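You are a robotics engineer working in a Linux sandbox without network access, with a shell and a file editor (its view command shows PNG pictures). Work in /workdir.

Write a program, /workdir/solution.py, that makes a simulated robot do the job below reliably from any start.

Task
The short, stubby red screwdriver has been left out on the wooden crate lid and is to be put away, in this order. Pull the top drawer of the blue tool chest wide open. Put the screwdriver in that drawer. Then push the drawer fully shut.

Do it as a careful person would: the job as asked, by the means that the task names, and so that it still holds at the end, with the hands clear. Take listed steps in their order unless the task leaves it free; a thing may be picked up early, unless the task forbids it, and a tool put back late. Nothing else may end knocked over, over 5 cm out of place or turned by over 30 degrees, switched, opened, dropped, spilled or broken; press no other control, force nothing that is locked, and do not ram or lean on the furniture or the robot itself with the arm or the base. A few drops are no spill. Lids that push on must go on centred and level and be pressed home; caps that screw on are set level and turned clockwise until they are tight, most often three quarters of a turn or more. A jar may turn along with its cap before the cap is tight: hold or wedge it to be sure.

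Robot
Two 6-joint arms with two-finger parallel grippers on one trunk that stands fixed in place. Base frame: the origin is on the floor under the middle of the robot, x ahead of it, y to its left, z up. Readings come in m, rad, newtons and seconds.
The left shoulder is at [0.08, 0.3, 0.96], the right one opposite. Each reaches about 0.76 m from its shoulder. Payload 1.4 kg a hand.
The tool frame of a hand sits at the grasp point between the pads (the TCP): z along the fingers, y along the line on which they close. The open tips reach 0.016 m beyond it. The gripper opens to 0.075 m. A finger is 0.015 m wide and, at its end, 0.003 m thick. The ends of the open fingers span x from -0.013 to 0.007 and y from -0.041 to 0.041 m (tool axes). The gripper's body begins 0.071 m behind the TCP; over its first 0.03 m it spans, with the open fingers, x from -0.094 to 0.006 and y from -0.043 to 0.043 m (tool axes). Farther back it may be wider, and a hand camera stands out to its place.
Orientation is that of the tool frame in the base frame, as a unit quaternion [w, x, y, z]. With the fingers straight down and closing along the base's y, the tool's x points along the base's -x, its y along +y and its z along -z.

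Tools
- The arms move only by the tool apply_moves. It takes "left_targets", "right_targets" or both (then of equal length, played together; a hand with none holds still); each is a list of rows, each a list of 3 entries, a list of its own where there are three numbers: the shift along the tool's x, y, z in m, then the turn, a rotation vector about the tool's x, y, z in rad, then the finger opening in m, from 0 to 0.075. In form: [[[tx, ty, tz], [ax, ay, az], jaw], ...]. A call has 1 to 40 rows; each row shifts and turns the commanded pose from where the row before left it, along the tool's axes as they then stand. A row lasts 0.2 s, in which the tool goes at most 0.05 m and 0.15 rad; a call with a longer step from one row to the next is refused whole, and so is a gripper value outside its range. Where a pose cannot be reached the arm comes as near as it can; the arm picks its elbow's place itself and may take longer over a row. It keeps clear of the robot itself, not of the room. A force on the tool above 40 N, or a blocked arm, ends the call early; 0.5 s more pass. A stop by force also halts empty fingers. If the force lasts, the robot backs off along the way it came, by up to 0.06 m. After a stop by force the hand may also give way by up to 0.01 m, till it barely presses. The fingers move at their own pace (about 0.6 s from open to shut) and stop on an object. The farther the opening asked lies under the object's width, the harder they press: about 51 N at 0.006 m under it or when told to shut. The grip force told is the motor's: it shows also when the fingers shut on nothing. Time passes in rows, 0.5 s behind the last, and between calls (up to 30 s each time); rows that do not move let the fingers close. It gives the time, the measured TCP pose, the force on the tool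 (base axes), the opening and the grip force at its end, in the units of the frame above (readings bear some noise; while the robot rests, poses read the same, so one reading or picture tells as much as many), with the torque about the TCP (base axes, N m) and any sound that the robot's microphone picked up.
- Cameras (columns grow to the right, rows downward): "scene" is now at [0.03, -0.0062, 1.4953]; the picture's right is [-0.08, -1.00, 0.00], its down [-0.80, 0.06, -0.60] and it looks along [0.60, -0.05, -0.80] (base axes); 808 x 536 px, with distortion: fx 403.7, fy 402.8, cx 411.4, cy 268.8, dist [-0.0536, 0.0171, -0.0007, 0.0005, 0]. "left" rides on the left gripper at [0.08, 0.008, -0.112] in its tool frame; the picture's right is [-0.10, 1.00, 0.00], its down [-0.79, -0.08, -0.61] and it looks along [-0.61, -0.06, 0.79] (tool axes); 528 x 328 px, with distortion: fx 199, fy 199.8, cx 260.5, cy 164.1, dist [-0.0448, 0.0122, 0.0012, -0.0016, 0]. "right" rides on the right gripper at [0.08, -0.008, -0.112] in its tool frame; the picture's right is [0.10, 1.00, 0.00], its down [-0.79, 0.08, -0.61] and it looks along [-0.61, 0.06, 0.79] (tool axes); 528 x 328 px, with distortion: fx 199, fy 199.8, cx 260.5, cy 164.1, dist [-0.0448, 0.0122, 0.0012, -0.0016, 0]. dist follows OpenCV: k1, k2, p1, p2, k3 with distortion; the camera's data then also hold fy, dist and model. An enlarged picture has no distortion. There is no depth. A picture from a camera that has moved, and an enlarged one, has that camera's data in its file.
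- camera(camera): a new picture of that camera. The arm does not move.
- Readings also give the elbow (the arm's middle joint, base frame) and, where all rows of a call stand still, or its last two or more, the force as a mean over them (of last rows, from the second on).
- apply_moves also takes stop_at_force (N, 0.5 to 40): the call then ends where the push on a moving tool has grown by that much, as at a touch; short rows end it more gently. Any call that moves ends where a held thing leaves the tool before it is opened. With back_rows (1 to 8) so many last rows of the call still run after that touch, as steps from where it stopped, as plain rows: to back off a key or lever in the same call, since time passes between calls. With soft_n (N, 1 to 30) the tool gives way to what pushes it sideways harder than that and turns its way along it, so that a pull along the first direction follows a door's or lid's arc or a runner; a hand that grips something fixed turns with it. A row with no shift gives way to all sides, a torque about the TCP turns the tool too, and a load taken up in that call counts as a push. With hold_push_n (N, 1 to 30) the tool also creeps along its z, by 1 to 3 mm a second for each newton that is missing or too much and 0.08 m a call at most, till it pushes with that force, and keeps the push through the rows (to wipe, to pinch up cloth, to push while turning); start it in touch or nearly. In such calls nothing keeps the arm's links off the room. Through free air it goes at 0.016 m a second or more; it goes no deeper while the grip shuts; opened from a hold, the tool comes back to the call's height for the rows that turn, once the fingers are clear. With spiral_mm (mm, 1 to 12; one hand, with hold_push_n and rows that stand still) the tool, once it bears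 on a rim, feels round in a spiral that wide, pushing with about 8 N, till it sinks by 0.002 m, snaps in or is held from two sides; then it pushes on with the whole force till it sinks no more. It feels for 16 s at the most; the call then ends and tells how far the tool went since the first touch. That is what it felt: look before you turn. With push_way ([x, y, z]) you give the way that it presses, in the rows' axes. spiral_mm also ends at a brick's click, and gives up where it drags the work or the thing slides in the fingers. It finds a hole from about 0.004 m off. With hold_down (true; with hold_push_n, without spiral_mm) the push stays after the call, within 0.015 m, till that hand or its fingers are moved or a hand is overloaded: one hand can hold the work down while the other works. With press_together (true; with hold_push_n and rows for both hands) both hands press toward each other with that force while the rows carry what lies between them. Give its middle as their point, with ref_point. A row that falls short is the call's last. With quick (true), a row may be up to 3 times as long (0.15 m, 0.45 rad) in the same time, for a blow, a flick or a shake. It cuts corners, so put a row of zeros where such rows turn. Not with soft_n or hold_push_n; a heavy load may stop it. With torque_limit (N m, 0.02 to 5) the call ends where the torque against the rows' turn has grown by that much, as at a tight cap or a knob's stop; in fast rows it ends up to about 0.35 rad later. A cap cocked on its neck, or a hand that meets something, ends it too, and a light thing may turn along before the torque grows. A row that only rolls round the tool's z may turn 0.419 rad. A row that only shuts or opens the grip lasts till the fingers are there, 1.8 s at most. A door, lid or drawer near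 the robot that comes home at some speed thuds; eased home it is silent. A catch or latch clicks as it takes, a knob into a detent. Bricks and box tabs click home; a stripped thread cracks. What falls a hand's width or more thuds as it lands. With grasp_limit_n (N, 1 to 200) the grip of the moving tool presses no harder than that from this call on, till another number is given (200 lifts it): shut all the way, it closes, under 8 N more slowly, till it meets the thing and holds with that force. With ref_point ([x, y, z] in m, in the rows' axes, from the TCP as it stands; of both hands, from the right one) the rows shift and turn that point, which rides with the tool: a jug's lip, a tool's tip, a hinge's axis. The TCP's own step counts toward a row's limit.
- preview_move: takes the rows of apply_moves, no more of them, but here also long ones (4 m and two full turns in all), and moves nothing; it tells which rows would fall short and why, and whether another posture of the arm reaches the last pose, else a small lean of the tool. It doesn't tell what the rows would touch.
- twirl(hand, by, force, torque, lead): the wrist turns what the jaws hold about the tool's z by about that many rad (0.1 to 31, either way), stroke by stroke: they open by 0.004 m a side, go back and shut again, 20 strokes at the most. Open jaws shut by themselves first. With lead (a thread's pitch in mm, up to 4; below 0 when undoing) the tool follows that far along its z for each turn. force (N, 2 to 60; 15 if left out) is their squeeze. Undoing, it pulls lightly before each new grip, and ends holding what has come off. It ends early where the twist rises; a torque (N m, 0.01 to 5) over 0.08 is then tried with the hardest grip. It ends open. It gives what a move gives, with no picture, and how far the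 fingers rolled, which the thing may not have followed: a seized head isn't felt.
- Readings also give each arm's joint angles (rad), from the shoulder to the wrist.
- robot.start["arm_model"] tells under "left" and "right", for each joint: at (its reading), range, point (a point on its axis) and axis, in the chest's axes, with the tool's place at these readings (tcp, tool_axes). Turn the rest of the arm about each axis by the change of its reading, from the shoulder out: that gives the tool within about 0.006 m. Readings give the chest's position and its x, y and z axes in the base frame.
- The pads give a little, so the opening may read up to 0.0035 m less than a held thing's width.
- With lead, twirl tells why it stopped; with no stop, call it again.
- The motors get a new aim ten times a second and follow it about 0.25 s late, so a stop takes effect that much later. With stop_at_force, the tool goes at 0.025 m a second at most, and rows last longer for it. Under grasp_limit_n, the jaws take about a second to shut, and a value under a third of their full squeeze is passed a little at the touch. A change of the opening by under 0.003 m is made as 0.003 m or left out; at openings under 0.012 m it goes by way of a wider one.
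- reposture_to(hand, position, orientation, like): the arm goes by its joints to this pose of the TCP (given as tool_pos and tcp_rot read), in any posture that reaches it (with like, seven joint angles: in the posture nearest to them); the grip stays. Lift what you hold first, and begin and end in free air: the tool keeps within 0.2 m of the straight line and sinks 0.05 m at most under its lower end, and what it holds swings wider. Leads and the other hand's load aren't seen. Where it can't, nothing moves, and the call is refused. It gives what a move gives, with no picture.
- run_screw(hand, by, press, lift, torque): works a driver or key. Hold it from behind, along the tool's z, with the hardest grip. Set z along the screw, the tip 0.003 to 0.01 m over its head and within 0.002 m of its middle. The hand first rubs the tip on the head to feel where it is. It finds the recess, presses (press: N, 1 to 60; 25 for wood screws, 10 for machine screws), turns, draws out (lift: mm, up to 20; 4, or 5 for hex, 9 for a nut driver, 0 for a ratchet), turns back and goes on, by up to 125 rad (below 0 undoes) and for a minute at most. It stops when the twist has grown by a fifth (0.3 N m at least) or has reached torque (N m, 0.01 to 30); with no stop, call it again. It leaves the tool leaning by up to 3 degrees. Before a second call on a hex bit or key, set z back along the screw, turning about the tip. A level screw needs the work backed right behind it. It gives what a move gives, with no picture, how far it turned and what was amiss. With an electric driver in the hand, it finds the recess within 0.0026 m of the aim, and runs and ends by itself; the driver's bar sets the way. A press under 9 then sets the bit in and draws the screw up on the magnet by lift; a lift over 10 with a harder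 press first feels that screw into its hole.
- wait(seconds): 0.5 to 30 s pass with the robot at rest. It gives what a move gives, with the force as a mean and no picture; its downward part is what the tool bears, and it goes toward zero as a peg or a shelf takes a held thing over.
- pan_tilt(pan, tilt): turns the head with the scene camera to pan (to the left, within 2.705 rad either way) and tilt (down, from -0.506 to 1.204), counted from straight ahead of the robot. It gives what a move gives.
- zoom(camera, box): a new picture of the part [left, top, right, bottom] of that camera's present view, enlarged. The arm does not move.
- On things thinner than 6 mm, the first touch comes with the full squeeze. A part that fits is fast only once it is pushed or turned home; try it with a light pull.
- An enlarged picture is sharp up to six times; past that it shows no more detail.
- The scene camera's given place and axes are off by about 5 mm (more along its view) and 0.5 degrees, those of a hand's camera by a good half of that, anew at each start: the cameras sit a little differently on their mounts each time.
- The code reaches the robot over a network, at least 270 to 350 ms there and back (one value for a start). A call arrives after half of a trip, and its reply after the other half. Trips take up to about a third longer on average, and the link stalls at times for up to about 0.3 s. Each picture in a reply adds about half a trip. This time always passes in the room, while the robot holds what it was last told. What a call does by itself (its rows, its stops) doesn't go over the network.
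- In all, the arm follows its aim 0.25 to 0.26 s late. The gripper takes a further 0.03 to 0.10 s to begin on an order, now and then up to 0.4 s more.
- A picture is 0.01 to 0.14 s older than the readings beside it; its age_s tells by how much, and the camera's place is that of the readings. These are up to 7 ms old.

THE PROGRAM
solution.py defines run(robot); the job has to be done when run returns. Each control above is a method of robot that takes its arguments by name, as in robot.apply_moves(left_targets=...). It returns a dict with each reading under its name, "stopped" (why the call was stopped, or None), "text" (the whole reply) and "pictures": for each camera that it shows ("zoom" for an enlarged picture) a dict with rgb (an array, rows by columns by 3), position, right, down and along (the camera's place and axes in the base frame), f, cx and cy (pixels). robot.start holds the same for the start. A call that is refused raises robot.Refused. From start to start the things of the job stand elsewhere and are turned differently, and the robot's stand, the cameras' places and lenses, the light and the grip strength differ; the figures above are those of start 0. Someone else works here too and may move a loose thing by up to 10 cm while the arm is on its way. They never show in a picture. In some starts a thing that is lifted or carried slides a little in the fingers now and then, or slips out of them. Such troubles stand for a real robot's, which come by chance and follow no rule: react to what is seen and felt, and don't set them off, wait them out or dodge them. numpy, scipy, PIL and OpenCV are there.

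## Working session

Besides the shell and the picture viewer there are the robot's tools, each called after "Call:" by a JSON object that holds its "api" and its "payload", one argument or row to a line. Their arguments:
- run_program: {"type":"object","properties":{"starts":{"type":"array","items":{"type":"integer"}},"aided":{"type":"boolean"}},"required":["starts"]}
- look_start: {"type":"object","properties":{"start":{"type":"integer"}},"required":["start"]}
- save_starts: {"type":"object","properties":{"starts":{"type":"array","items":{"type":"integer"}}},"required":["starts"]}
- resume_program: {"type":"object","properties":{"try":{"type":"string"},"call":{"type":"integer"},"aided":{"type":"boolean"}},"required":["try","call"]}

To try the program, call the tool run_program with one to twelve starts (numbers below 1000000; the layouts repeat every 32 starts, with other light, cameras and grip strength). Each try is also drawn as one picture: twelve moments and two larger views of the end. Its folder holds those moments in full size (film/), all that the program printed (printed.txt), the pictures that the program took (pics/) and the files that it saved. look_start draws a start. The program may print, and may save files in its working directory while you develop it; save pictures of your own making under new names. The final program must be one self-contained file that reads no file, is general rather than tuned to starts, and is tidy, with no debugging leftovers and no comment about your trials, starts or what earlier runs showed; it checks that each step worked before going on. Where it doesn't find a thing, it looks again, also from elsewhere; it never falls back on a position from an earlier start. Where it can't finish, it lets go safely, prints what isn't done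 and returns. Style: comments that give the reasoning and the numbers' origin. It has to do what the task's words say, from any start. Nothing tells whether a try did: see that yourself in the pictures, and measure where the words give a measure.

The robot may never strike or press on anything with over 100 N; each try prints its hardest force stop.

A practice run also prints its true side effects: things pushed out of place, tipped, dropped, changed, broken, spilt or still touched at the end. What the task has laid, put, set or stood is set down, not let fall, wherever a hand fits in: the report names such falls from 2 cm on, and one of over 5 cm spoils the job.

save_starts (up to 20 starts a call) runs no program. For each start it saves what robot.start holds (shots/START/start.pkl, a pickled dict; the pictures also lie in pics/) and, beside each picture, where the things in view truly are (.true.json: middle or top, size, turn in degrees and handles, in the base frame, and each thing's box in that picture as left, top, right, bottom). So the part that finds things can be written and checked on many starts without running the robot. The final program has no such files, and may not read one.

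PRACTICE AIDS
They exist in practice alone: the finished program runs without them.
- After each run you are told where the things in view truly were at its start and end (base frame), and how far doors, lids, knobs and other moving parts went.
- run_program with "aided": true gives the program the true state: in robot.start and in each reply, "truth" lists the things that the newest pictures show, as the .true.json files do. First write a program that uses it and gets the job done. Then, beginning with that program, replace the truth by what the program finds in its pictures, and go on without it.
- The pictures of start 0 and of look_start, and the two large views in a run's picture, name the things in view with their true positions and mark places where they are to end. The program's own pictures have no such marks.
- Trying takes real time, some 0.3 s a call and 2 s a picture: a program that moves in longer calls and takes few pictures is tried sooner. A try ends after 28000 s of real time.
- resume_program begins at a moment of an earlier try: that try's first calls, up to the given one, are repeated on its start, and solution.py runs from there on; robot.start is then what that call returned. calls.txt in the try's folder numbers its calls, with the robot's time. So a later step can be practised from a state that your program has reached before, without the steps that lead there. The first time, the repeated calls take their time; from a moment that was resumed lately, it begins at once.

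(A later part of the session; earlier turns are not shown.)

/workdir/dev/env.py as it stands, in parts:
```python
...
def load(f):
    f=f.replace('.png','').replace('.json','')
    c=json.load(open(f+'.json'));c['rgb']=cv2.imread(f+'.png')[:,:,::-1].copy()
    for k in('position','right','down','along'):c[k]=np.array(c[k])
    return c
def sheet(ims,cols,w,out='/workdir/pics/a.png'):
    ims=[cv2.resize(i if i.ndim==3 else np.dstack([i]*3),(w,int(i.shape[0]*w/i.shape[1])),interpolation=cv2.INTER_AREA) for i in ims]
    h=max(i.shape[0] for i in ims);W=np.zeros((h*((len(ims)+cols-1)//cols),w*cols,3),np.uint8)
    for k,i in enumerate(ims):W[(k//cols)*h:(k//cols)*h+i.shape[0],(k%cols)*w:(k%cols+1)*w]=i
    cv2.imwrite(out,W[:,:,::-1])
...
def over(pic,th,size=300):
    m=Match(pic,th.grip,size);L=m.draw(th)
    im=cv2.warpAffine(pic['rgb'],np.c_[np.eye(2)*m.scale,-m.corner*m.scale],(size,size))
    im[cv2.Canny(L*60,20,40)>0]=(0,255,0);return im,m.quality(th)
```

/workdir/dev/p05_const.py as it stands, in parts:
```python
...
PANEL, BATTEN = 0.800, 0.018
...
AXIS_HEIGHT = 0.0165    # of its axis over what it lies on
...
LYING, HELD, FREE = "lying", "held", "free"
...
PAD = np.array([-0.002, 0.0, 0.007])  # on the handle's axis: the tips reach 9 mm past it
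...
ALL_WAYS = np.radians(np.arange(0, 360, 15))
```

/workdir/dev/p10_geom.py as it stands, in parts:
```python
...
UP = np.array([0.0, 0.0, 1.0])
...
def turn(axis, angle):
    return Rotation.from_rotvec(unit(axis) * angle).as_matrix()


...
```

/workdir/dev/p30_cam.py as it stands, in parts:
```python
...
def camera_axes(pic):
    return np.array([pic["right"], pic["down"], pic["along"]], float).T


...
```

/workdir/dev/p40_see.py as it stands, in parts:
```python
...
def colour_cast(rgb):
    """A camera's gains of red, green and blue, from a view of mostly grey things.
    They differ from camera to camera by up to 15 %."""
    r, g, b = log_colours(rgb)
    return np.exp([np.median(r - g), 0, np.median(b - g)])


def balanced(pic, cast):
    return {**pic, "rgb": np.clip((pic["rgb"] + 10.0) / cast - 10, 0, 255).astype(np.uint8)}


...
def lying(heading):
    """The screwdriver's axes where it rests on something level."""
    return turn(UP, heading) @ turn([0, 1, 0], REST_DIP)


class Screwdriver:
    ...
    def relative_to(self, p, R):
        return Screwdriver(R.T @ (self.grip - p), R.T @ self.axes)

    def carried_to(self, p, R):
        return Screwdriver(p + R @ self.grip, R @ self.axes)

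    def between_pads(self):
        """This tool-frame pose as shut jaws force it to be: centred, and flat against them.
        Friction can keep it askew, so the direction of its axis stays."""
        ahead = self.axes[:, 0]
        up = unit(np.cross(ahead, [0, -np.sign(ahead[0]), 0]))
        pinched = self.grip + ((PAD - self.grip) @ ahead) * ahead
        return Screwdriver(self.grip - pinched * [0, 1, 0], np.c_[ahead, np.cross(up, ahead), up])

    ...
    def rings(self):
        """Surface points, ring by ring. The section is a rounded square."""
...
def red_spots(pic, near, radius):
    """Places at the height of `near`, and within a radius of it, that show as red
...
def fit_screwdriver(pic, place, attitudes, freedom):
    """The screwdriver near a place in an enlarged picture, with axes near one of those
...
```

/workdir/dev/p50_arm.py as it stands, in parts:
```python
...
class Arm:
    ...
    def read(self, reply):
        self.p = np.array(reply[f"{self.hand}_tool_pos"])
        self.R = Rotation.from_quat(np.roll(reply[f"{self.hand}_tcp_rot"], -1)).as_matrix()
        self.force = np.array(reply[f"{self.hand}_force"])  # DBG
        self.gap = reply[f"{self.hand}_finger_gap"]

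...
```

```bash
cd /workdir; for d in runs/047_*; do python3 - "$d" <<'E'
import sys
d=sys.argv[1]
L=[l.split() for l in open(d+'/calls.txt')]
s=''.join({'apply_moves':'.','pan_tilt':'P','camera':'c','zoom':'z'}[l[3]] for l in L)
print(d[5:],s)
E
done; awk '{printf "%s:%s:%s  ", $1,$2,substr($4,1,3)}' runs/047_start141865/calls.txt | fold -w 200; ls runs/047_start141865/pics; cat dev/p65_dbg.py; grep -n DBG dev/p*.py | cut -c1-170
```

```text
047_start136053 ..Pcz..c...........................Pcz.cz.........cz........cz.cz................c............Pcz
047_start141865 ..Pcz..c..........................Pcz.cz.......cz.....Pcz.cz...........cz..cz.cz..cz..cz..cz.cz..cz..................
047_start148732 ..Pcz..c...........................Pcz.cz............cz......cz..c.Pc.Pcz.cz..........cz....cz..cz................c............Pcz
047_start170532 ..Pcz..c...............................Pcz.cz.Pcz.cz.......cz..cz.cz..............c............Pcz
047_start469659 ..Pcz..c.......................Pcz.cz........cz...cz.cz.............c............Pcz
047_start5075 ..Pcz..c.........................Pcz.cz..........cz....cz.cz.cz............c............Pcz
047_start650642 ..Pcz..c.........................Pcz.cz.Pcz.cz.......cz....cz..cz................c............Pcz
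047_start651146 ..Pcz..c..............................Pcz.cz.Pcz.cz.......cz....cz.cz.................c............Pcz
047_start78626 ..Pcz..c............................Pcz.cz...........cz...cz.cz.............c.............Pcz
047_start802124 ..Pcz..c...........................Pcz.cz.........cz...cz..cz..................c.............Pcz
047_start839064 ..Pcz..c........................Pcz.cz.......cz....cz..cz..............c............Pcz
1:4.7:app  2:8.6:app  3:10.2:pan  4:10.6:cam  5:11.6:zoo  6:13.8:app  7:20.5:app  8:20.9:cam  9:22.9:app  10:24.2:app  11:25.3:app  12:26.4:app  13:27.4:app  14:28.6:app  15:29.7:app  16:30.8:app  17:
31.8:app  18:32.9:app  19:34.4:app  20:35.7:app  21:36.8:app  22:38.7:app  23:44.0:app  24:45.4:app  25:46.5:app  26:47.6:app  27:48.6:app  28:49.7:app  29:50.8:app  30:51.9:app  31:53.0:app  32:54.0:
app  33:55.1:app  34:56.6:app  35:58.5:pan  36:58.8:cam  37:59.4:zoo  38:68.7:app  39:69.1:cam  40:69.6:zoo  41:72.3:app  42:73.6:app  43:74.9:app  44:76.0:app  45:77.1:app  46:78.1:app  47:79.2:app  
48:79.5:cam  49:80.1:zoo  50:81.8:app  51:82.9:app  52:84.7:app  53:87.9:app  54:96.2:app  55:97.6:pan  56:98.0:cam  57:98.5:zoo  58:106.5:app  59:106.9:cam  60:107.5:zoo  61:110.3:app  62:111.6:app  
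63:112.8:app  64:113.9:app  65:115.0:app  66:116.1:app  67:117.1:app  68:118.3:app  69:119.4:app  70:120.4:app  71:121.6:app  72:122.0:cam  73:122.5:zoo  74:125.0:app  75:127.7:app  76:128.0:cam  77:1
28.5:zoo  78:140.3:app  79:140.7:cam  80:141.3:zoo  81:153.7:app  82:155.2:app  83:155.5:cam  84:156.0:zoo  85:167.6:app  86:169.6:app  87:170.0:cam  88:170.6:zoo  89:181.4:app  90:183.7:app  91:184.0
:cam  92:184.6:zoo  93:188.5:app  94:188.8:cam  95:189.3:zoo  96:200.2:app  97:201.2:app  98:201.6:cam  99:202.2:zoo  100:204.5:app  101:206.4:app  102:214.8:app  103:215.9:app  104:217.4:app  105:218
.6:app  106:219.9:app  107:221.0:app  108:222.1:app  109:223.1:app  110:224.4:app  111:225.5:app  112:226.6:app  113:227.6:app  114:228.7:app  115:230.6:app  116:233.0:app  117:240.6:app  000_left.json
000_left.png
000_right.json
000_right.png
000_scene.json
000_scene.png
005_scene.json
005_scene.png
006_zoom.json
006_zoom.png
010_right.json
010_right.png
044_scene.json
044_scene.png
045_zoom.json
045_zoom.png
048_left.json
048_left.png
049_zoom.json
049_zoom.png
058_left.json
058_left.png
059_zoom.json
059_zoom.png
069_scene.json
069_scene.png
070_zoom.json
070_zoom.png
073_left.json
073_left.png
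074_zoom.json
074_zoom.png
088_left.json
088_left.png
089_zoom.json
089_zoom.png
093_left.json
093_left.png
094_zoom.json
094_zoom.png
097_left.json
097_left.png
098_zoom.json
098_zoom.png
102_left.json
102_left.png
103_zoom.json
103_zoom.png
107_left.json
107_left.png
108_zoom.json
108_zoom.png
112_left.json
112_left.png
113_zoom.json
113_zoom.png
115_left.json
115_left.png
116_zoom.json
116_zoom.png
120_left.json
120_left.png
121_zoom.json
121_zoom.png


LOG = []  # DBG
def note(*a):  # DBG
    LOG.append(" ".join(np.array2string(np.asarray(x), precision=4, suppress_small=True, max_line_width=200) if isinstance(x, (np.ndarray, tuple, list)) else (f"{x:.4f}" if isinstance(x, float) else str(x)) for x in a))  # DBG
    open("log.txt", "a").write(LOG[-1] + "\n")  # DBG
def trace(arm, goal, reply):  # DBG
    note("   ", arm.hand[0], "t%.0f" % reply["t"], "p", arm.p, "lag", np.round((goal - arm.p) * 1000, 1), "F", arm.force, "gap", arm.gap, (reply["stopped"] or "")[:150], "REACH " + reply["text"][reply["text"].index("out of reach"):][:200] if "out of reach" in reply["text"] else "", "SOUND " + str(reply.get("sound")) if reply.get("sound") else "")  # DBG
def keep(name, pic, thing=None):  # DBG
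    im = pic["rgb"].copy()  # DBG
    if thing is not None:  # DBG
        for ring in project(pic, thing.rings()):  # DBG
            cv2.polylines(im, [np.round(ring).astype(np.int32)], True, (0, 255, 0))  # DBG
    cv2.imwrite(f"v{len(LOG):03d}_{name}.png", im[:, :, ::-1])  # DBG
    import pickle  # DBG
    pickle.dump(pic, open(f"v{len(LOG):03d}_{name}.pkl", "wb"))  # DBG
dev/p40_see.py:112:    note("lip", edge.max(), len(strong) and heights[10 + strong[0] + edge[strong[0]:strong[0] + 10].argmax()])  # DBG
dev/p50_arm.py:19:        self.force = np.array(reply[f"{self.hand}_force"])  # DBG
dev/p50_arm.py:41:            trace(self, p, reply)  # DBG
dev/p60_plan.py:114:            note("stroke", pitch, beyond)  # DBG
dev/p65_dbg.py:3:LOG = []  # DBG
dev/p65_dbg.py:4:def note(*a):  # DBG
dev/p65_dbg.py:5:    LOG.append(" ".join(np.array2string(np.asarray(x), precision=4, suppress_small=True, max_line_width=200) if isinstance(x, (np.ndarray, tuple, list)) 
dev/p65_dbg.py:6:    open("log.txt", "a").write(LOG[-1] + "\n")  # DBG
dev/p65_dbg.py:7:def trace(arm, goal, reply):  # DBG
dev/p65_dbg.py:8:    note("   ", arm.hand[0], "t%.0f" % reply["t"], "p", arm.p, "lag", np.round((goal - arm.p) * 1000, 1), "F", arm.force, "gap", arm.gap, (reply["stopped
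dev/p65_dbg.py:9:def keep(name, pic, thing=None):  # DBG
dev/p65_dbg.py:10:    im = pic["rgb"].copy()  # DBG
dev/p65_dbg.py:11:    if thing is not None:  # DBG
dev/p65_dbg.py:12:        for ring in project(pic, thing.rings()):  # DBG
dev/p65_dbg.py:13:            cv2.polylines(im, [np.round(ring).astype(np.int32)], True, (0, 255, 0))  # DBG
dev/p65_dbg.py:14:    cv2.imwrite(f"v{len(LOG):03d}_{name}.png", im[:, :, ::-1])  # DBG
dev/p65_dbg.py:15:    import pickle  # DBG
dev/p65_dbg.py:16:    pickle.dump(pic, open(f"v{len(LOG):03d}_{name}.pkl", "wb"))  # DBG
dev/p70_job.py:58:            note("chest", chest and chest.pull, chest and chest.heading)  # DBG
dev/p70_job.py:83:                keep("find", close, thing)  # DBG
dev/p70_job.py:84:                note("found", camera, thing and thing.grip, thing and np.degrees(thing.heading), "r", thing and np.linalg.norm(thing.grip - lid))  # DBG
dev/p70_job.py:98:        keep("hand", close, thing)  # DBG
dev/p70_job.py:99:        note("hand sees", thing and thing.grip, thing and np.round((thing.grip - expected.grip) * 1000, 1), thing and np.round(np.degrees([thing.heading
dev/p70_job.py:114:        note("pinch", p, R[:, 2])  # DBG
dev/p70_job.py:120:            keep("pull", self.picture("right"))  # DBG
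dev/p70_job.py:131:        note("pinched", arm.p, arm.gap)  # DBG
dev/p70_job.py:151:        note("drawer", self.drawn_out(), arm.gap)  # DBG
dev/p70_job.py:180:            note("shut check", out, seen and (seen.pull - shut_pull) * 1000)  # DBG
dev/p70_job.py:216:        note("stroke touch", touched, np.round((arm.p - stroke.touch) * 1000, 1))  # DBG
dev/p70_job.py:225:        note("grasp", np.degrees(grasp.choice[:4]), grasp.choice[4], grasp.touch)  # DBG
dev/p70_job.py:242:            note("touch", touched, np.round((arm.p - grasp.touch) * 1000, 1))  # DBG
dev/p70_job.py:248:            note("missing", np.round(missing * 1000, 1))  # DBG
dev/p70_job.py:256:            note("slid", np.round((wanted.touch - arm.p) * 1000, 1))  # DBG
dev/p70_job.py:265:        note("shut on", arm.gap, grasp.width)  # DBG
dev/p70_job.py:289:            note("put back", held.depth(), arm.gap, height)  # DBG
dev/p70_job.py:306:            note("grasp", np.degrees(grasp.choice[:4]), grasp.choice[4], grasp.touch)  # DBG
dev/p70_job.py:324:        note("held", held.grip, held.axes[:, 0])  # DBG
dev/p70_job.py:339:        note("floor", touched, np.round((arm.p - p) * 1000, 1))  # DBG
dev/p70_job.py:350:            note("stow", merit, landing.p, landing.R[:, 2], "fall", landing.fall, "room", arm.kinematics.inverse(landing.p, landing.R)[1], arm.kinemati
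dev/p70_job.py:369:            note("red near drawer", spot)  # DBG
```

View /workdir/runs/047_start141865/film.png

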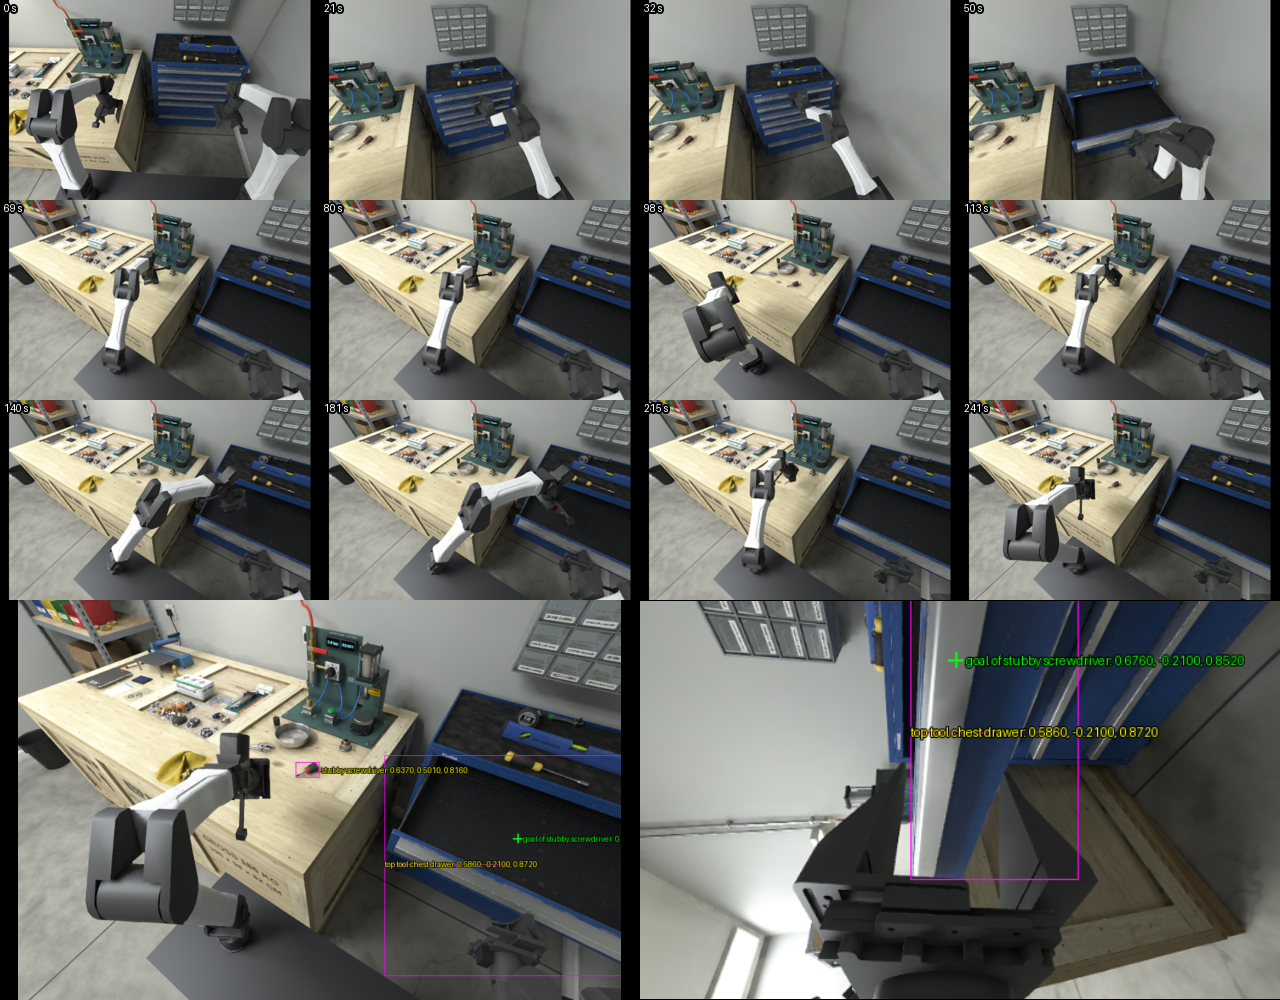

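```bash
cd /workdir; cat dev/vs.py; d=runs/047_start141865/pics; python3 dev/vs.py 4 400 $d/089_zoom.png $d/094_zoom.png $d/098_zoom.png $d/103_zoom.png $d/108_zoom.png $d/113_zoom.png $d/116_zoom.png $d/121_zoom.png $d/088_left.png $d/093_left.png $d/097_left.png $d/102_left.png $d/107_left.png $d/112_left.png $d/115_left.png $d/120_left.png; cat $d/098_zoom.json; cat dev/env.py dev/u.py | head -60
```

```text
import sys,glob,cv2,numpy as np
fs=[]
for a in sys.argv[3:]: fs+=sorted(glob.glob(a))
cols,w=int(sys.argv[1]),int(sys.argv[2]);ims=[]
for f in fs:
    i=cv2.imread(f);i=cv2.resize(i,(w,int(w*328/528)),interpolation=cv2.INTER_AREA)
    cv2.putText(i,f.split('/')[-2].split('start')[-1]+' '+f.split('/')[-1][:-4],(3,14),0,0.5,(0,255,255),1);ims.append(i)
h=ims[0].shape[0];W=np.zeros((h*((len(ims)+cols-1)//cols),w*cols,3),np.uint8)
for k,i in enumerate(ims):W[(k//cols)*h:(k//cols+1)*h,(k%cols)*w:(k%cols+1)*w]=i
cv2.imwrite('/workdir/pics/a.png',W)
{"position": [0.5192, 0.0965, 0.996], "right": [0.9469, 0.1866, 0.2618], "down": [-0.255, -0.0601, 0.9651], "along": [0.1959, -0.9806, -0.0093], "f": 276.6, "cx": 260.9, "cy": 173.7, "age_s": 0.019}import glob,pickle,json,sys,os,time
for f in sorted(glob.glob('/workdir/dev/p[0-9]*.py')): exec(open(f).read())
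np.set_printoptions(precision=4,suppress=True,linewidth=200)
def data(s,run='009'): return pickle.load(open(f'/workdir/runs/{run}_start{s}/data.pkl','rb'))
def load(f):
    f=f.replace('.png','').replace('.json','')
    c=json.load(open(f+'.json'));c['rgb']=cv2.imread(f+'.png')[:,:,::-1].copy()
    for k in('position','right','down','along'):c[k]=np.array(c[k])
    return c
def sheet(ims,cols,w,out='/workdir/pics/a.png'):
    ims=[cv2.resize(i if i.ndim==3 else np.dstack([i]*3),(w,int(i.shape[0]*w/i.shape[1])),interpolation=cv2.INTER_AREA) for i in ims]
    h=max(i.shape[0] for i in ims);W=np.zeros((h*((len(ims)+cols-1)//cols),w*cols,3),np.uint8)
    for k,i in enumerate(ims):W[(k//cols)*h:(k//cols)*h+i.shape[0],(k%cols)*w:(k%cols+1)*w]=i
    cv2.imwrite(out,W[:,:,::-1])
S9=[1,2,3,4,5,9,16,18,23,24]
def over(pic,th,size=300):
    m=Match(pic,th.grip,size);L=m.draw(th)
    im=cv2.warpAffine(pic['rgb'],np.c_[np.eye(2)*m.scale,-m.corner*m.scale],(size,size))
    im[cv2.Canny(L*60,20,40)>0]=(0,255,0);return im,m.quality(th)
import json,pickle,glob,os,sys
exec(open('/workdir/dev/kin.py').read()); exec(open('/workdir/dev/cam.py').read())
np.set_printoptions(precision=4,suppress=True,linewidth=200)
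def load(f):
    f=f.replace('.png','').replace('.json','')
    c=json.load(open(f+'.json'));c['rgb']=cv2.imread(f+'.png')[:,:,::-1].copy();return c
```

View /workdir/pics/a.png

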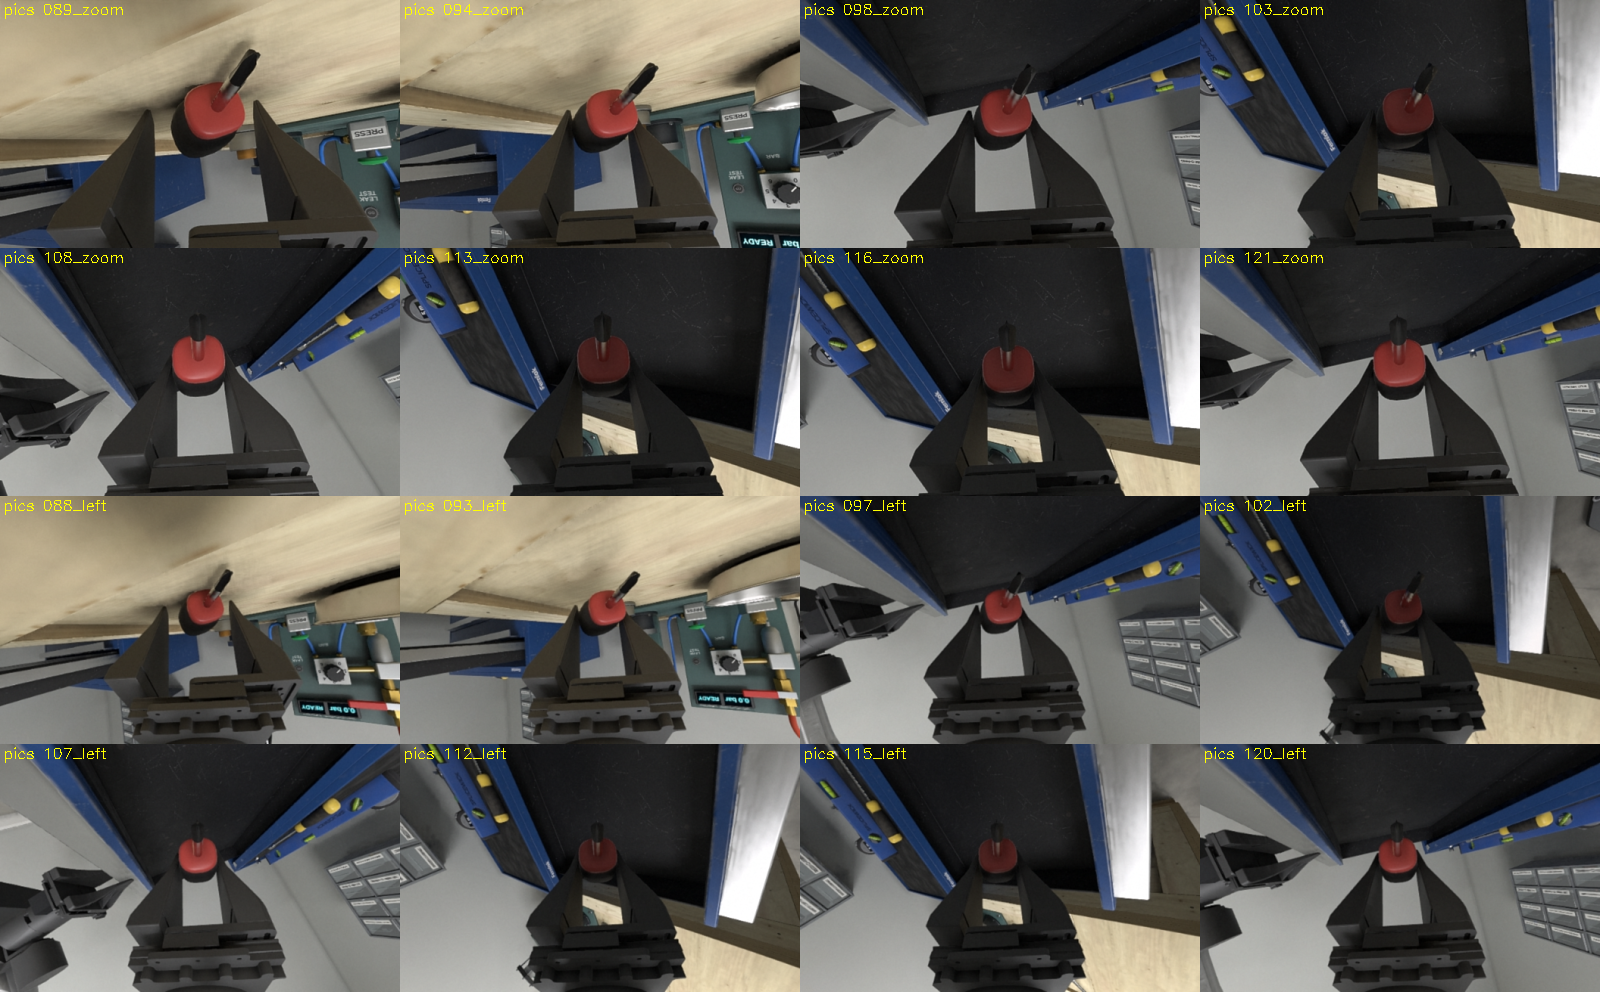

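```bash
cd /workdir; cat > dev/t46.py <<'E'
exec(open('/workdir/dev/env.py').read())
d='/workdir/runs/047_start141865/pics/'
M=np.array([[-0.10,1.0,0.0],[-0.79,-0.08,-0.61],[-0.61,-0.06,0.79]]).T
M=Rotation.from_matrix(M).as_matrix()
def tool(pic):
    R=camera_axes(pic)@M.T
    return pic['position']-R@[0.08,0.008,-0.112],R
cast=colour_cast(load(d+'000_left')['rgb'][-60:])
def see(n,expected,radius,freedom):
    close=balanced(load(d+'%03d_zoom'%n),cast)
    att=[turn(UP,a)@expected.axes for a in (0,-0.4,0.4)]
    th=fit_screwdriver(close,expected.grip,att,freedom)
    return close,th
p,R=tool(load(d+'088_left'))
close=balanced(load(d+'089_zoom'),cast)
th=fit_screwdriver(close,p+R@PAD,[lying(a) for a in ALL_WAYS],FREE)
held=th.relative_to(p,R).between_pads(); print(held.grip,held.axes[:,0]); ims=[over(close,th)[0]]
for n in (94,98,103,108,113,116,121):
    p,R=tool(load(d+'%03d_left'%(n-1)))
    close,seen=see(n,held.carried_to(p,R),0.03,HELD)
    new=seen.relative_to(p,R).between_pads()
    im,q=over(close,seen); ims.append(im)
    print(n,new.grip,new.axes[:,0],'change %.1f'%(1000*np.abs(new.rings()-held.rings()).max()),'q %.2f'%q); held=new
sheet(ims,4,380)
E
python3 dev/t46.py
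```

```text
[-0.0067 -0.0002  0.0196] [-0.6326 -0.0152  0.7743]
94 [-0.0079  0.0002  0.0194] [-0.6387  0.0125  0.7694] change 2.4 q 0.88
98 [-0.0066  0.0001  0.0207] [-0.6334  0.0059  0.7739] change 1.7 q 0.86
103 [-0.0066  0.0004  0.0211] [-0.6346  0.0313  0.7722] change 2.2 q 0.84
108 [-0.0065 -0.0014  0.0211] [-0.5505 -0.0956  0.8293] change 11.2 q 0.81
113 [-0.0065 -0.0007  0.0211] [-0.6059 -0.0488  0.7941] change 4.1 q 0.81
116 [-0.0067 -0.0006  0.021 ] [-0.6211 -0.0398  0.7827] change 1.4 q 0.81
121 [-0.0069 -0.0005  0.0209] [-0.5938 -0.035   0.8039] change 1.8 q 0.81
```

View /workdir/pics/a.png

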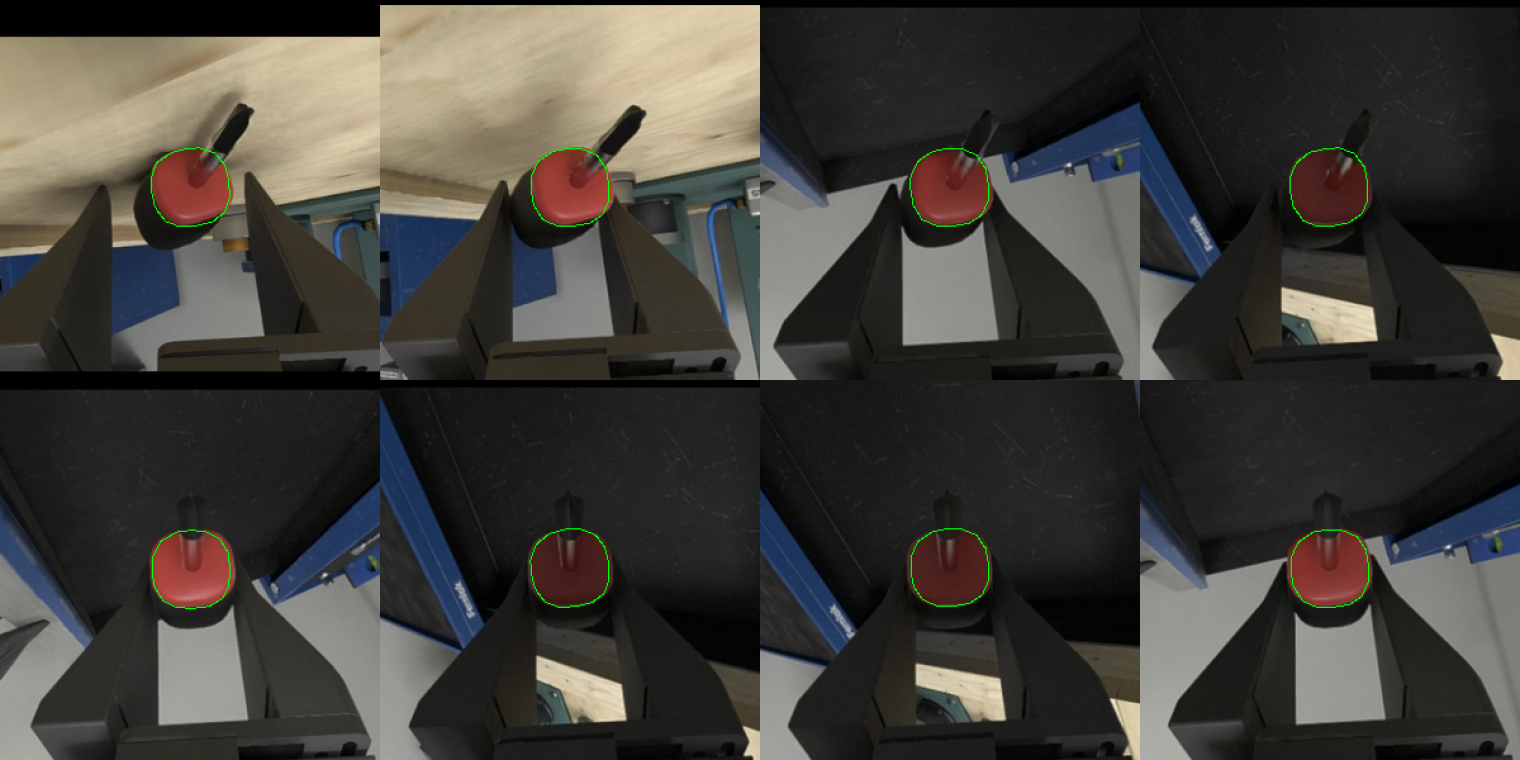

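```bash
cd /workdir; python3 - <<'E'
s=open('/workdir/dev/t46.py').read()
old=s[s.index("p,R=tool(load(d+'088_left'))"):s.index("held=th.relative_to")]
new='''sc=colour_cast(load(d+'000_scene')['rgb'])
pic=balanced(load(d+'069_scene'),sc); close=balanced(load(d+'070_zoom'),sc)
spot=red_spots(pic,np.array([0.08,0.3,PANEL+AXIS_HEIGHT]),0.85)[0]
th=fit_screwdriver(close,spot,[lying(a) for a in ALL_WAYS],LYING); print(th.grip,np.degrees(th.heading))
close,th=see(74,th,0.05,FREE); print(th.grip,np.degrees(th.heading))
close,th=see(89,th,0.02,FREE); print(th.grip,np.degrees(th.heading))
p,R=tool(load(d+'088_left'))
'''
open('/workdir/dev/t46.py','w').write(s.replace(old,new))
E
python3 dev/t46.py
```

```text
[0.6531 0.4852 0.8165] 137.802895606947
[0.669  0.4878 0.8149] 136.88111973735693
[0.6686 0.4913 0.8154] 137.19792603549848
[-0.0025  0.0006  0.0029] [ 0.7426  0.2466 -0.6226]
94 [-0.003   0.0007  0.0025] [ 0.7285  0.2715 -0.6291] change 1.9 q 0.64
98 [-0.0032 -0.0011  0.0018] [ 0.7154  0.5102 -0.4775] change 16.0 q 0.65
103 [-0.0033 -0.0004  0.0014] [ 0.7469  0.457  -0.4831] change 3.3 q 0.63
108 [-0.0036 -0.0075 -0.0002] [ 0.6502  0.6887 -0.321 ] change 13.4 q 0.61
113 [ 0.0031 -0.0066  0.0042] [ 0.4316  0.7245 -0.5378] change 16.0 q 0.57
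116 [-0.0031 -0.0014 -0.0009] [ 0.7412  0.4981 -0.4505] change 17.1 q 0.56
121 [-0.0013  0.0004  0.0005] [ 0.7745  0.0805 -0.6278] change 29.3 q 0.69
```

View /workdir/pics/a.png

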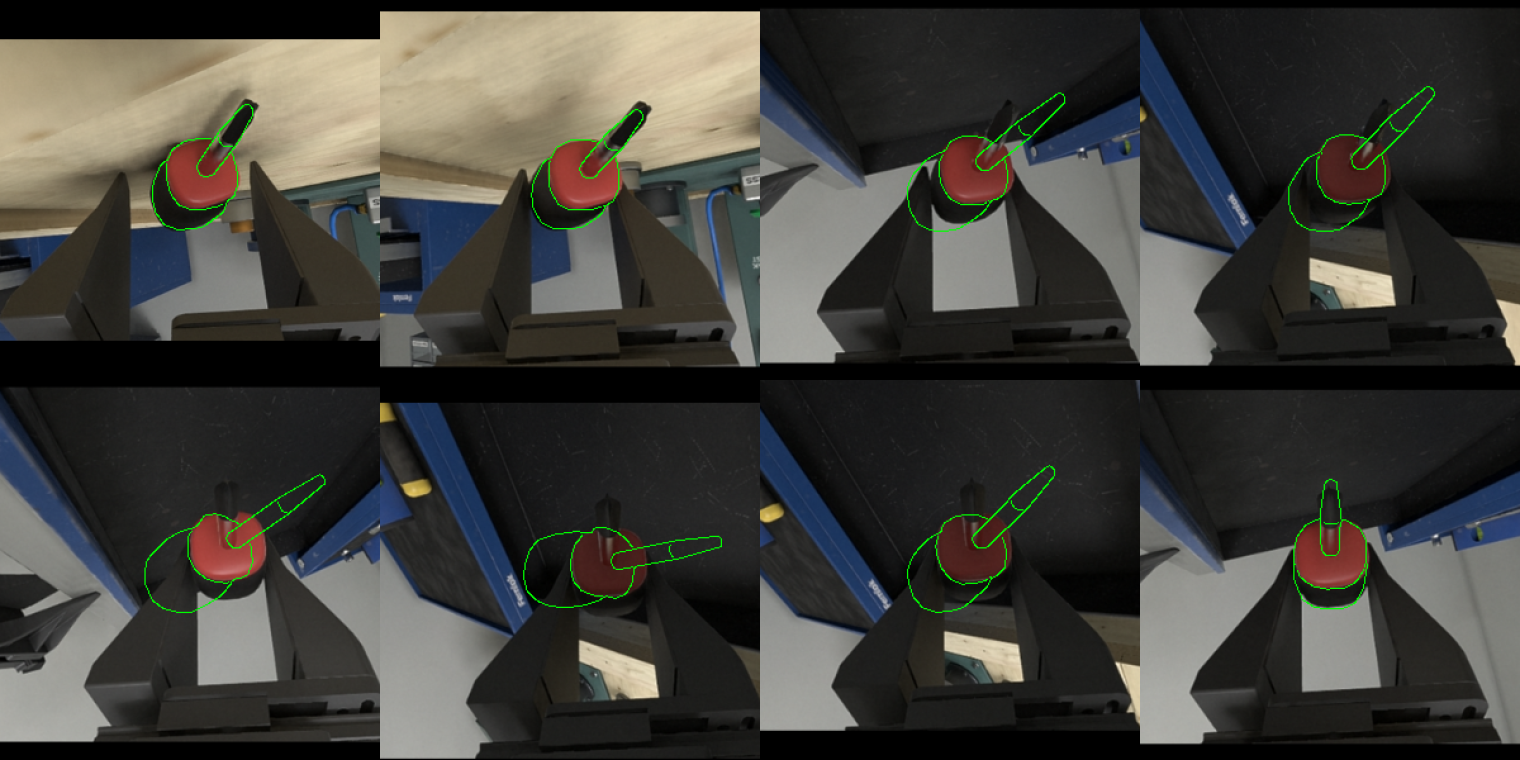

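```bash
cd /workdir; awk '{printf "%s:%s:%s  ", $1,$2,substr($4,1,3)}' runs/047_start148732/calls.txt | fold -w 200 | sed -n 3,7p; d=runs/047_start148732/pics; ls $d/*.png | xargs -n1 basename | tr '\n' ' '; python3 dev/vs.py 4 400 "$d/0[4-9]*_zoom.png" "$d/0[7-9]*_left.png" "$d/0[7-9]*_scene.png" "$d/1*_zoom.png"
```

```text
app  33:54.9:app  34:56.0:app  35:57.5:app  36:59.5:pan  37:59.8:cam  38:60.5:zoo  39:68.9:app  40:69.3:cam  41:69.8:zoo  42:72.0:app  43:73.3:app  44:74.6:app  45:75.6:app  46:76.9:app  47:78.0:app  
48:79.0:app  49:80.0:app  50:81.1:app  51:82.1:app  52:83.2:app  53:84.4:app  54:84.8:cam  55:85.3:zoo  56:86.8:app  57:88.0:app  58:89.1:app  59:90.1:app  60:92.0:app  61:94.3:app  62:94.7:cam  63:95
.2:zoo  64:100.5:app  65:102.6:app  66:103.0:cam  67:109.6:app  68:111.4:pan  69:111.7:cam  70:115.3:app  71:117.2:pan  72:117.5:cam  73:118.0:zoo  74:126.3:app  75:126.6:cam  76:127.1:zoo  77:129.6:a
pp  78:130.8:app  79:132.1:app  80:133.1:app  81:134.2:app  82:135.3:app  83:136.3:app  84:137.4:app  85:138.4:app  86:139.5:app  87:139.8:cam  88:140.3:zoo  89:142.1:app  90:143.1:app  91:145.0:app  
92:147.9:app  93:148.2:cam  94:148.8:zoo  95:161.3:app  96:163.0:app  97:163.3:cam  98:163.8:zoo  99:167.1:app  100:168.7:app  101:169.9:app  102:171.2:app  103:172.3:app  104:173.4:app  105:174.4:app
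000_left.png 000_right.png 000_scene.png 005_scene.png 006_zoom.png 010_right.png 045_scene.png 046_zoom.png 049_left.png 050_zoom.png 065_left.png 066_zoom.png 075_left.png 076_zoom.png 080_left.png 084_scene.png 087_scene.png 088_zoom.png 091_left.png 092_zoom.png 104_left.png 105_zoom.png 112_left.png 113_zoom.png 117_left.png 118_zoom.png 137_left.png 154_scene.png 155_zoom.png 
```

View /workdir/pics/a.png

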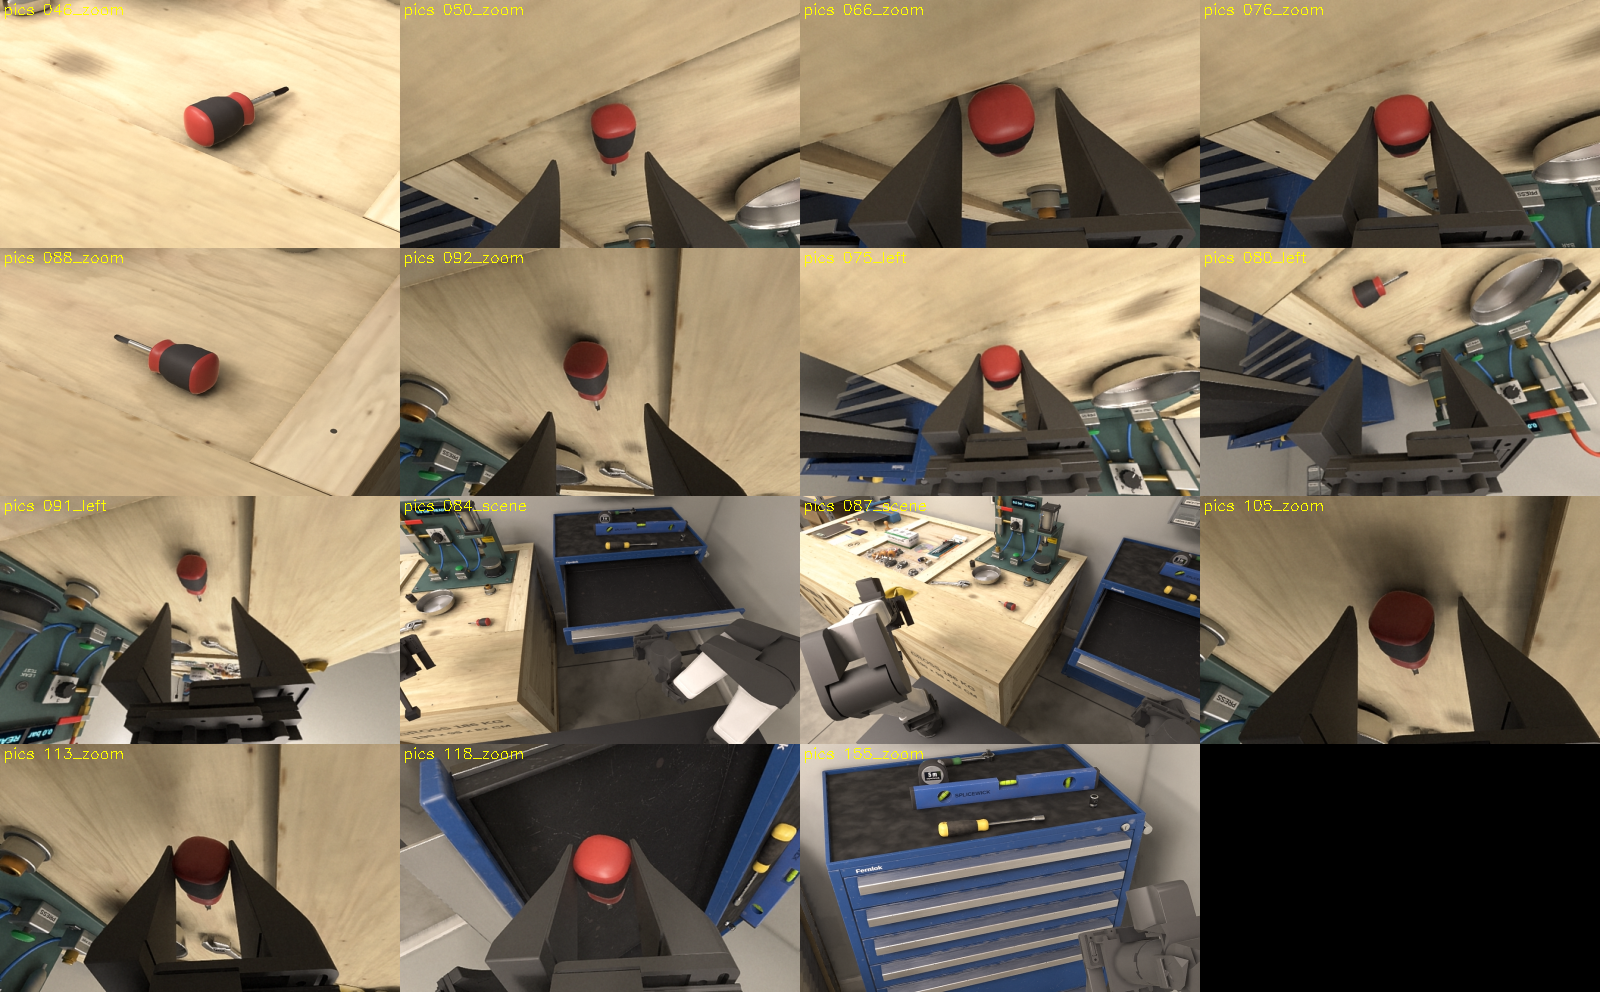

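```bash
cd /workdir; grep -n "HELD\|between_pads\|see_close" dev/p*.py | cut -c1-160; sed -n 86,102p dev/p70_job.py; sed -n 314,362p dev/p70_job.py
```

```text
dev/p05_const.py:29:LYING, HELD, FREE = "lying", "held", "free"
dev/p40_see.py:139:    def between_pads(self):
dev/p40_see.py:246:            steep = max(abs(tried.axes[2, 0]) - 0.22, 0) * (freedom != HELD)
dev/p70_job.py:89:    def see_close(self, expected, radius, freedom=FREE):
dev/p70_job.py:196:        return self.see_close(thing, 0.05)
dev/p70_job.py:243:            thing = self.see_close(thing, 0.04 if way else 0.02)
dev/p70_job.py:268:            return thing.relative_to(arm.p, arm.R).between_pads()
dev/p70_job.py:322:        seen = self.see_close(expected.carried_to(arm.p, arm.R), 0.03, HELD)
dev/p70_job.py:323:        held = seen.relative_to(arm.p, arm.R).between_pads() if seen else expected
                    return thing
        raise Unfinished("the screwdriver was not found on the lid")

    def see_close(self, expected, radius, freedom=FREE):
        """The screwdriver near its expected pose as the left hand's camera sees it, or None.

        Here its size in the picture gives the range, so this pose is relative to the hand
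        and free of the errors in the arm's readings.
        """
        close = self.enlarged("left", self.picture("left"), expected.grip, 0.05 + radius)
        attitudes = [turn(UP, a) @ expected.axes for a in (0, -0.4, 0.4)]
        thing = fit_screwdriver(close, expected.grip, attitudes, freedom)
        keep("hand", close, thing)  # DBG
        note("hand sees", thing and thing.grip, thing and np.round((thing.grip - expected.grip) * 1000, 1), thing and np.round(np.degrees([thing.heading, np.arcsin(thing.axes[2, 0])])), thing and Match(close, thing.grip, 300).quality(thing))  # DBG
        return thing if thing and np.linalg.norm(thing.grip - expected.grip) < radius else None

    # ---- the drawer
                return self.pick_up(thing, grasp)
        return None

    def see_in_hand(self, expected):
        """The screwdriver's pose in the tool frame, or None if the fingers are empty."""
        arm = self.left
        if not arm.holding():
            return None
        seen = self.see_close(expected.carried_to(arm.p, arm.R), 0.03, HELD)
        held = seen.relative_to(arm.p, arm.R).between_pads() if seen else expected
        note("held", held.grip, held.axes[:, 0])  # DBG
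        arm.load = held.rings().reshape(-1, 3)
        return held

    def set_down(self, p, R, back):
        """From some way `back`, lower the screwdriver till it touches near this tool pose,
        let go and return. It stays in the hand if nothing is felt, or if that comes so
        early that it can only be the rim."""
        arm = self.left
        start, above = arm.command, p + 0.010 * UP
        arm.play([(above + 0.05 * back, R)], step=0.01)
        for distance in (0.03, 0.015, 0):
            arm.step_to(above + distance * back)
        # Held by the shaft, it may swivel in the fingers till their tips land, 3 cm lower.
        touched = arm.feel_down(p - 0.03 * UP)
        note("floor", touched, np.round((arm.p - p) * 1000, 1))  # DBG
        if touched and arm.p[2] - p[2] < 0.025:
            arm.shift(3 * CREEP * UP)  # takes off the push, but doesn't lift
            arm.set_jaws(min(arm.gap + RELEASE - 0.033, WIDE))
        arm.play([(above, R), start], step=0.01)

    def stow(self, held):
        """Carry the screwdriver over and lay it in the drawer, unless it slips out before."""
        arm, margin = self.left, 0.0
        for _ in range(6):
            landing, merit = plan_stow(arm.kinematics, held, self.chest, self.drawn_out(), margin)
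            note("stow", merit, landing.p, landing.R[:, 2], "fall", landing.fall, "room", arm.kinematics.inverse(landing.p, landing.R)[1], arm.kinematics.inverse(landing.p + ENTRY * landing.back, landing.R)[1])  # DBG
            if merit < -0.02:
                raise Unfinished("the drawer's floor is out of reach")
            p = landing.p + self.sag * UP
            arrived = arm.travel(p + ENTRY * landing.back, landing.R, OVER_RIM)
            before, held = held, self.see_in_hand(held)
            # If it has slid in the fingers, it needs a new plan.
            if arrived and held and np.abs(held.rings() - before.rings()).max() < 0.012:
                self.set_down(p, landing.R, landing.back)
                margin += 0.01
            if not arm.holding():
                return
        raise Unfinished("the screwdriver could not be set down in the drawer")
```

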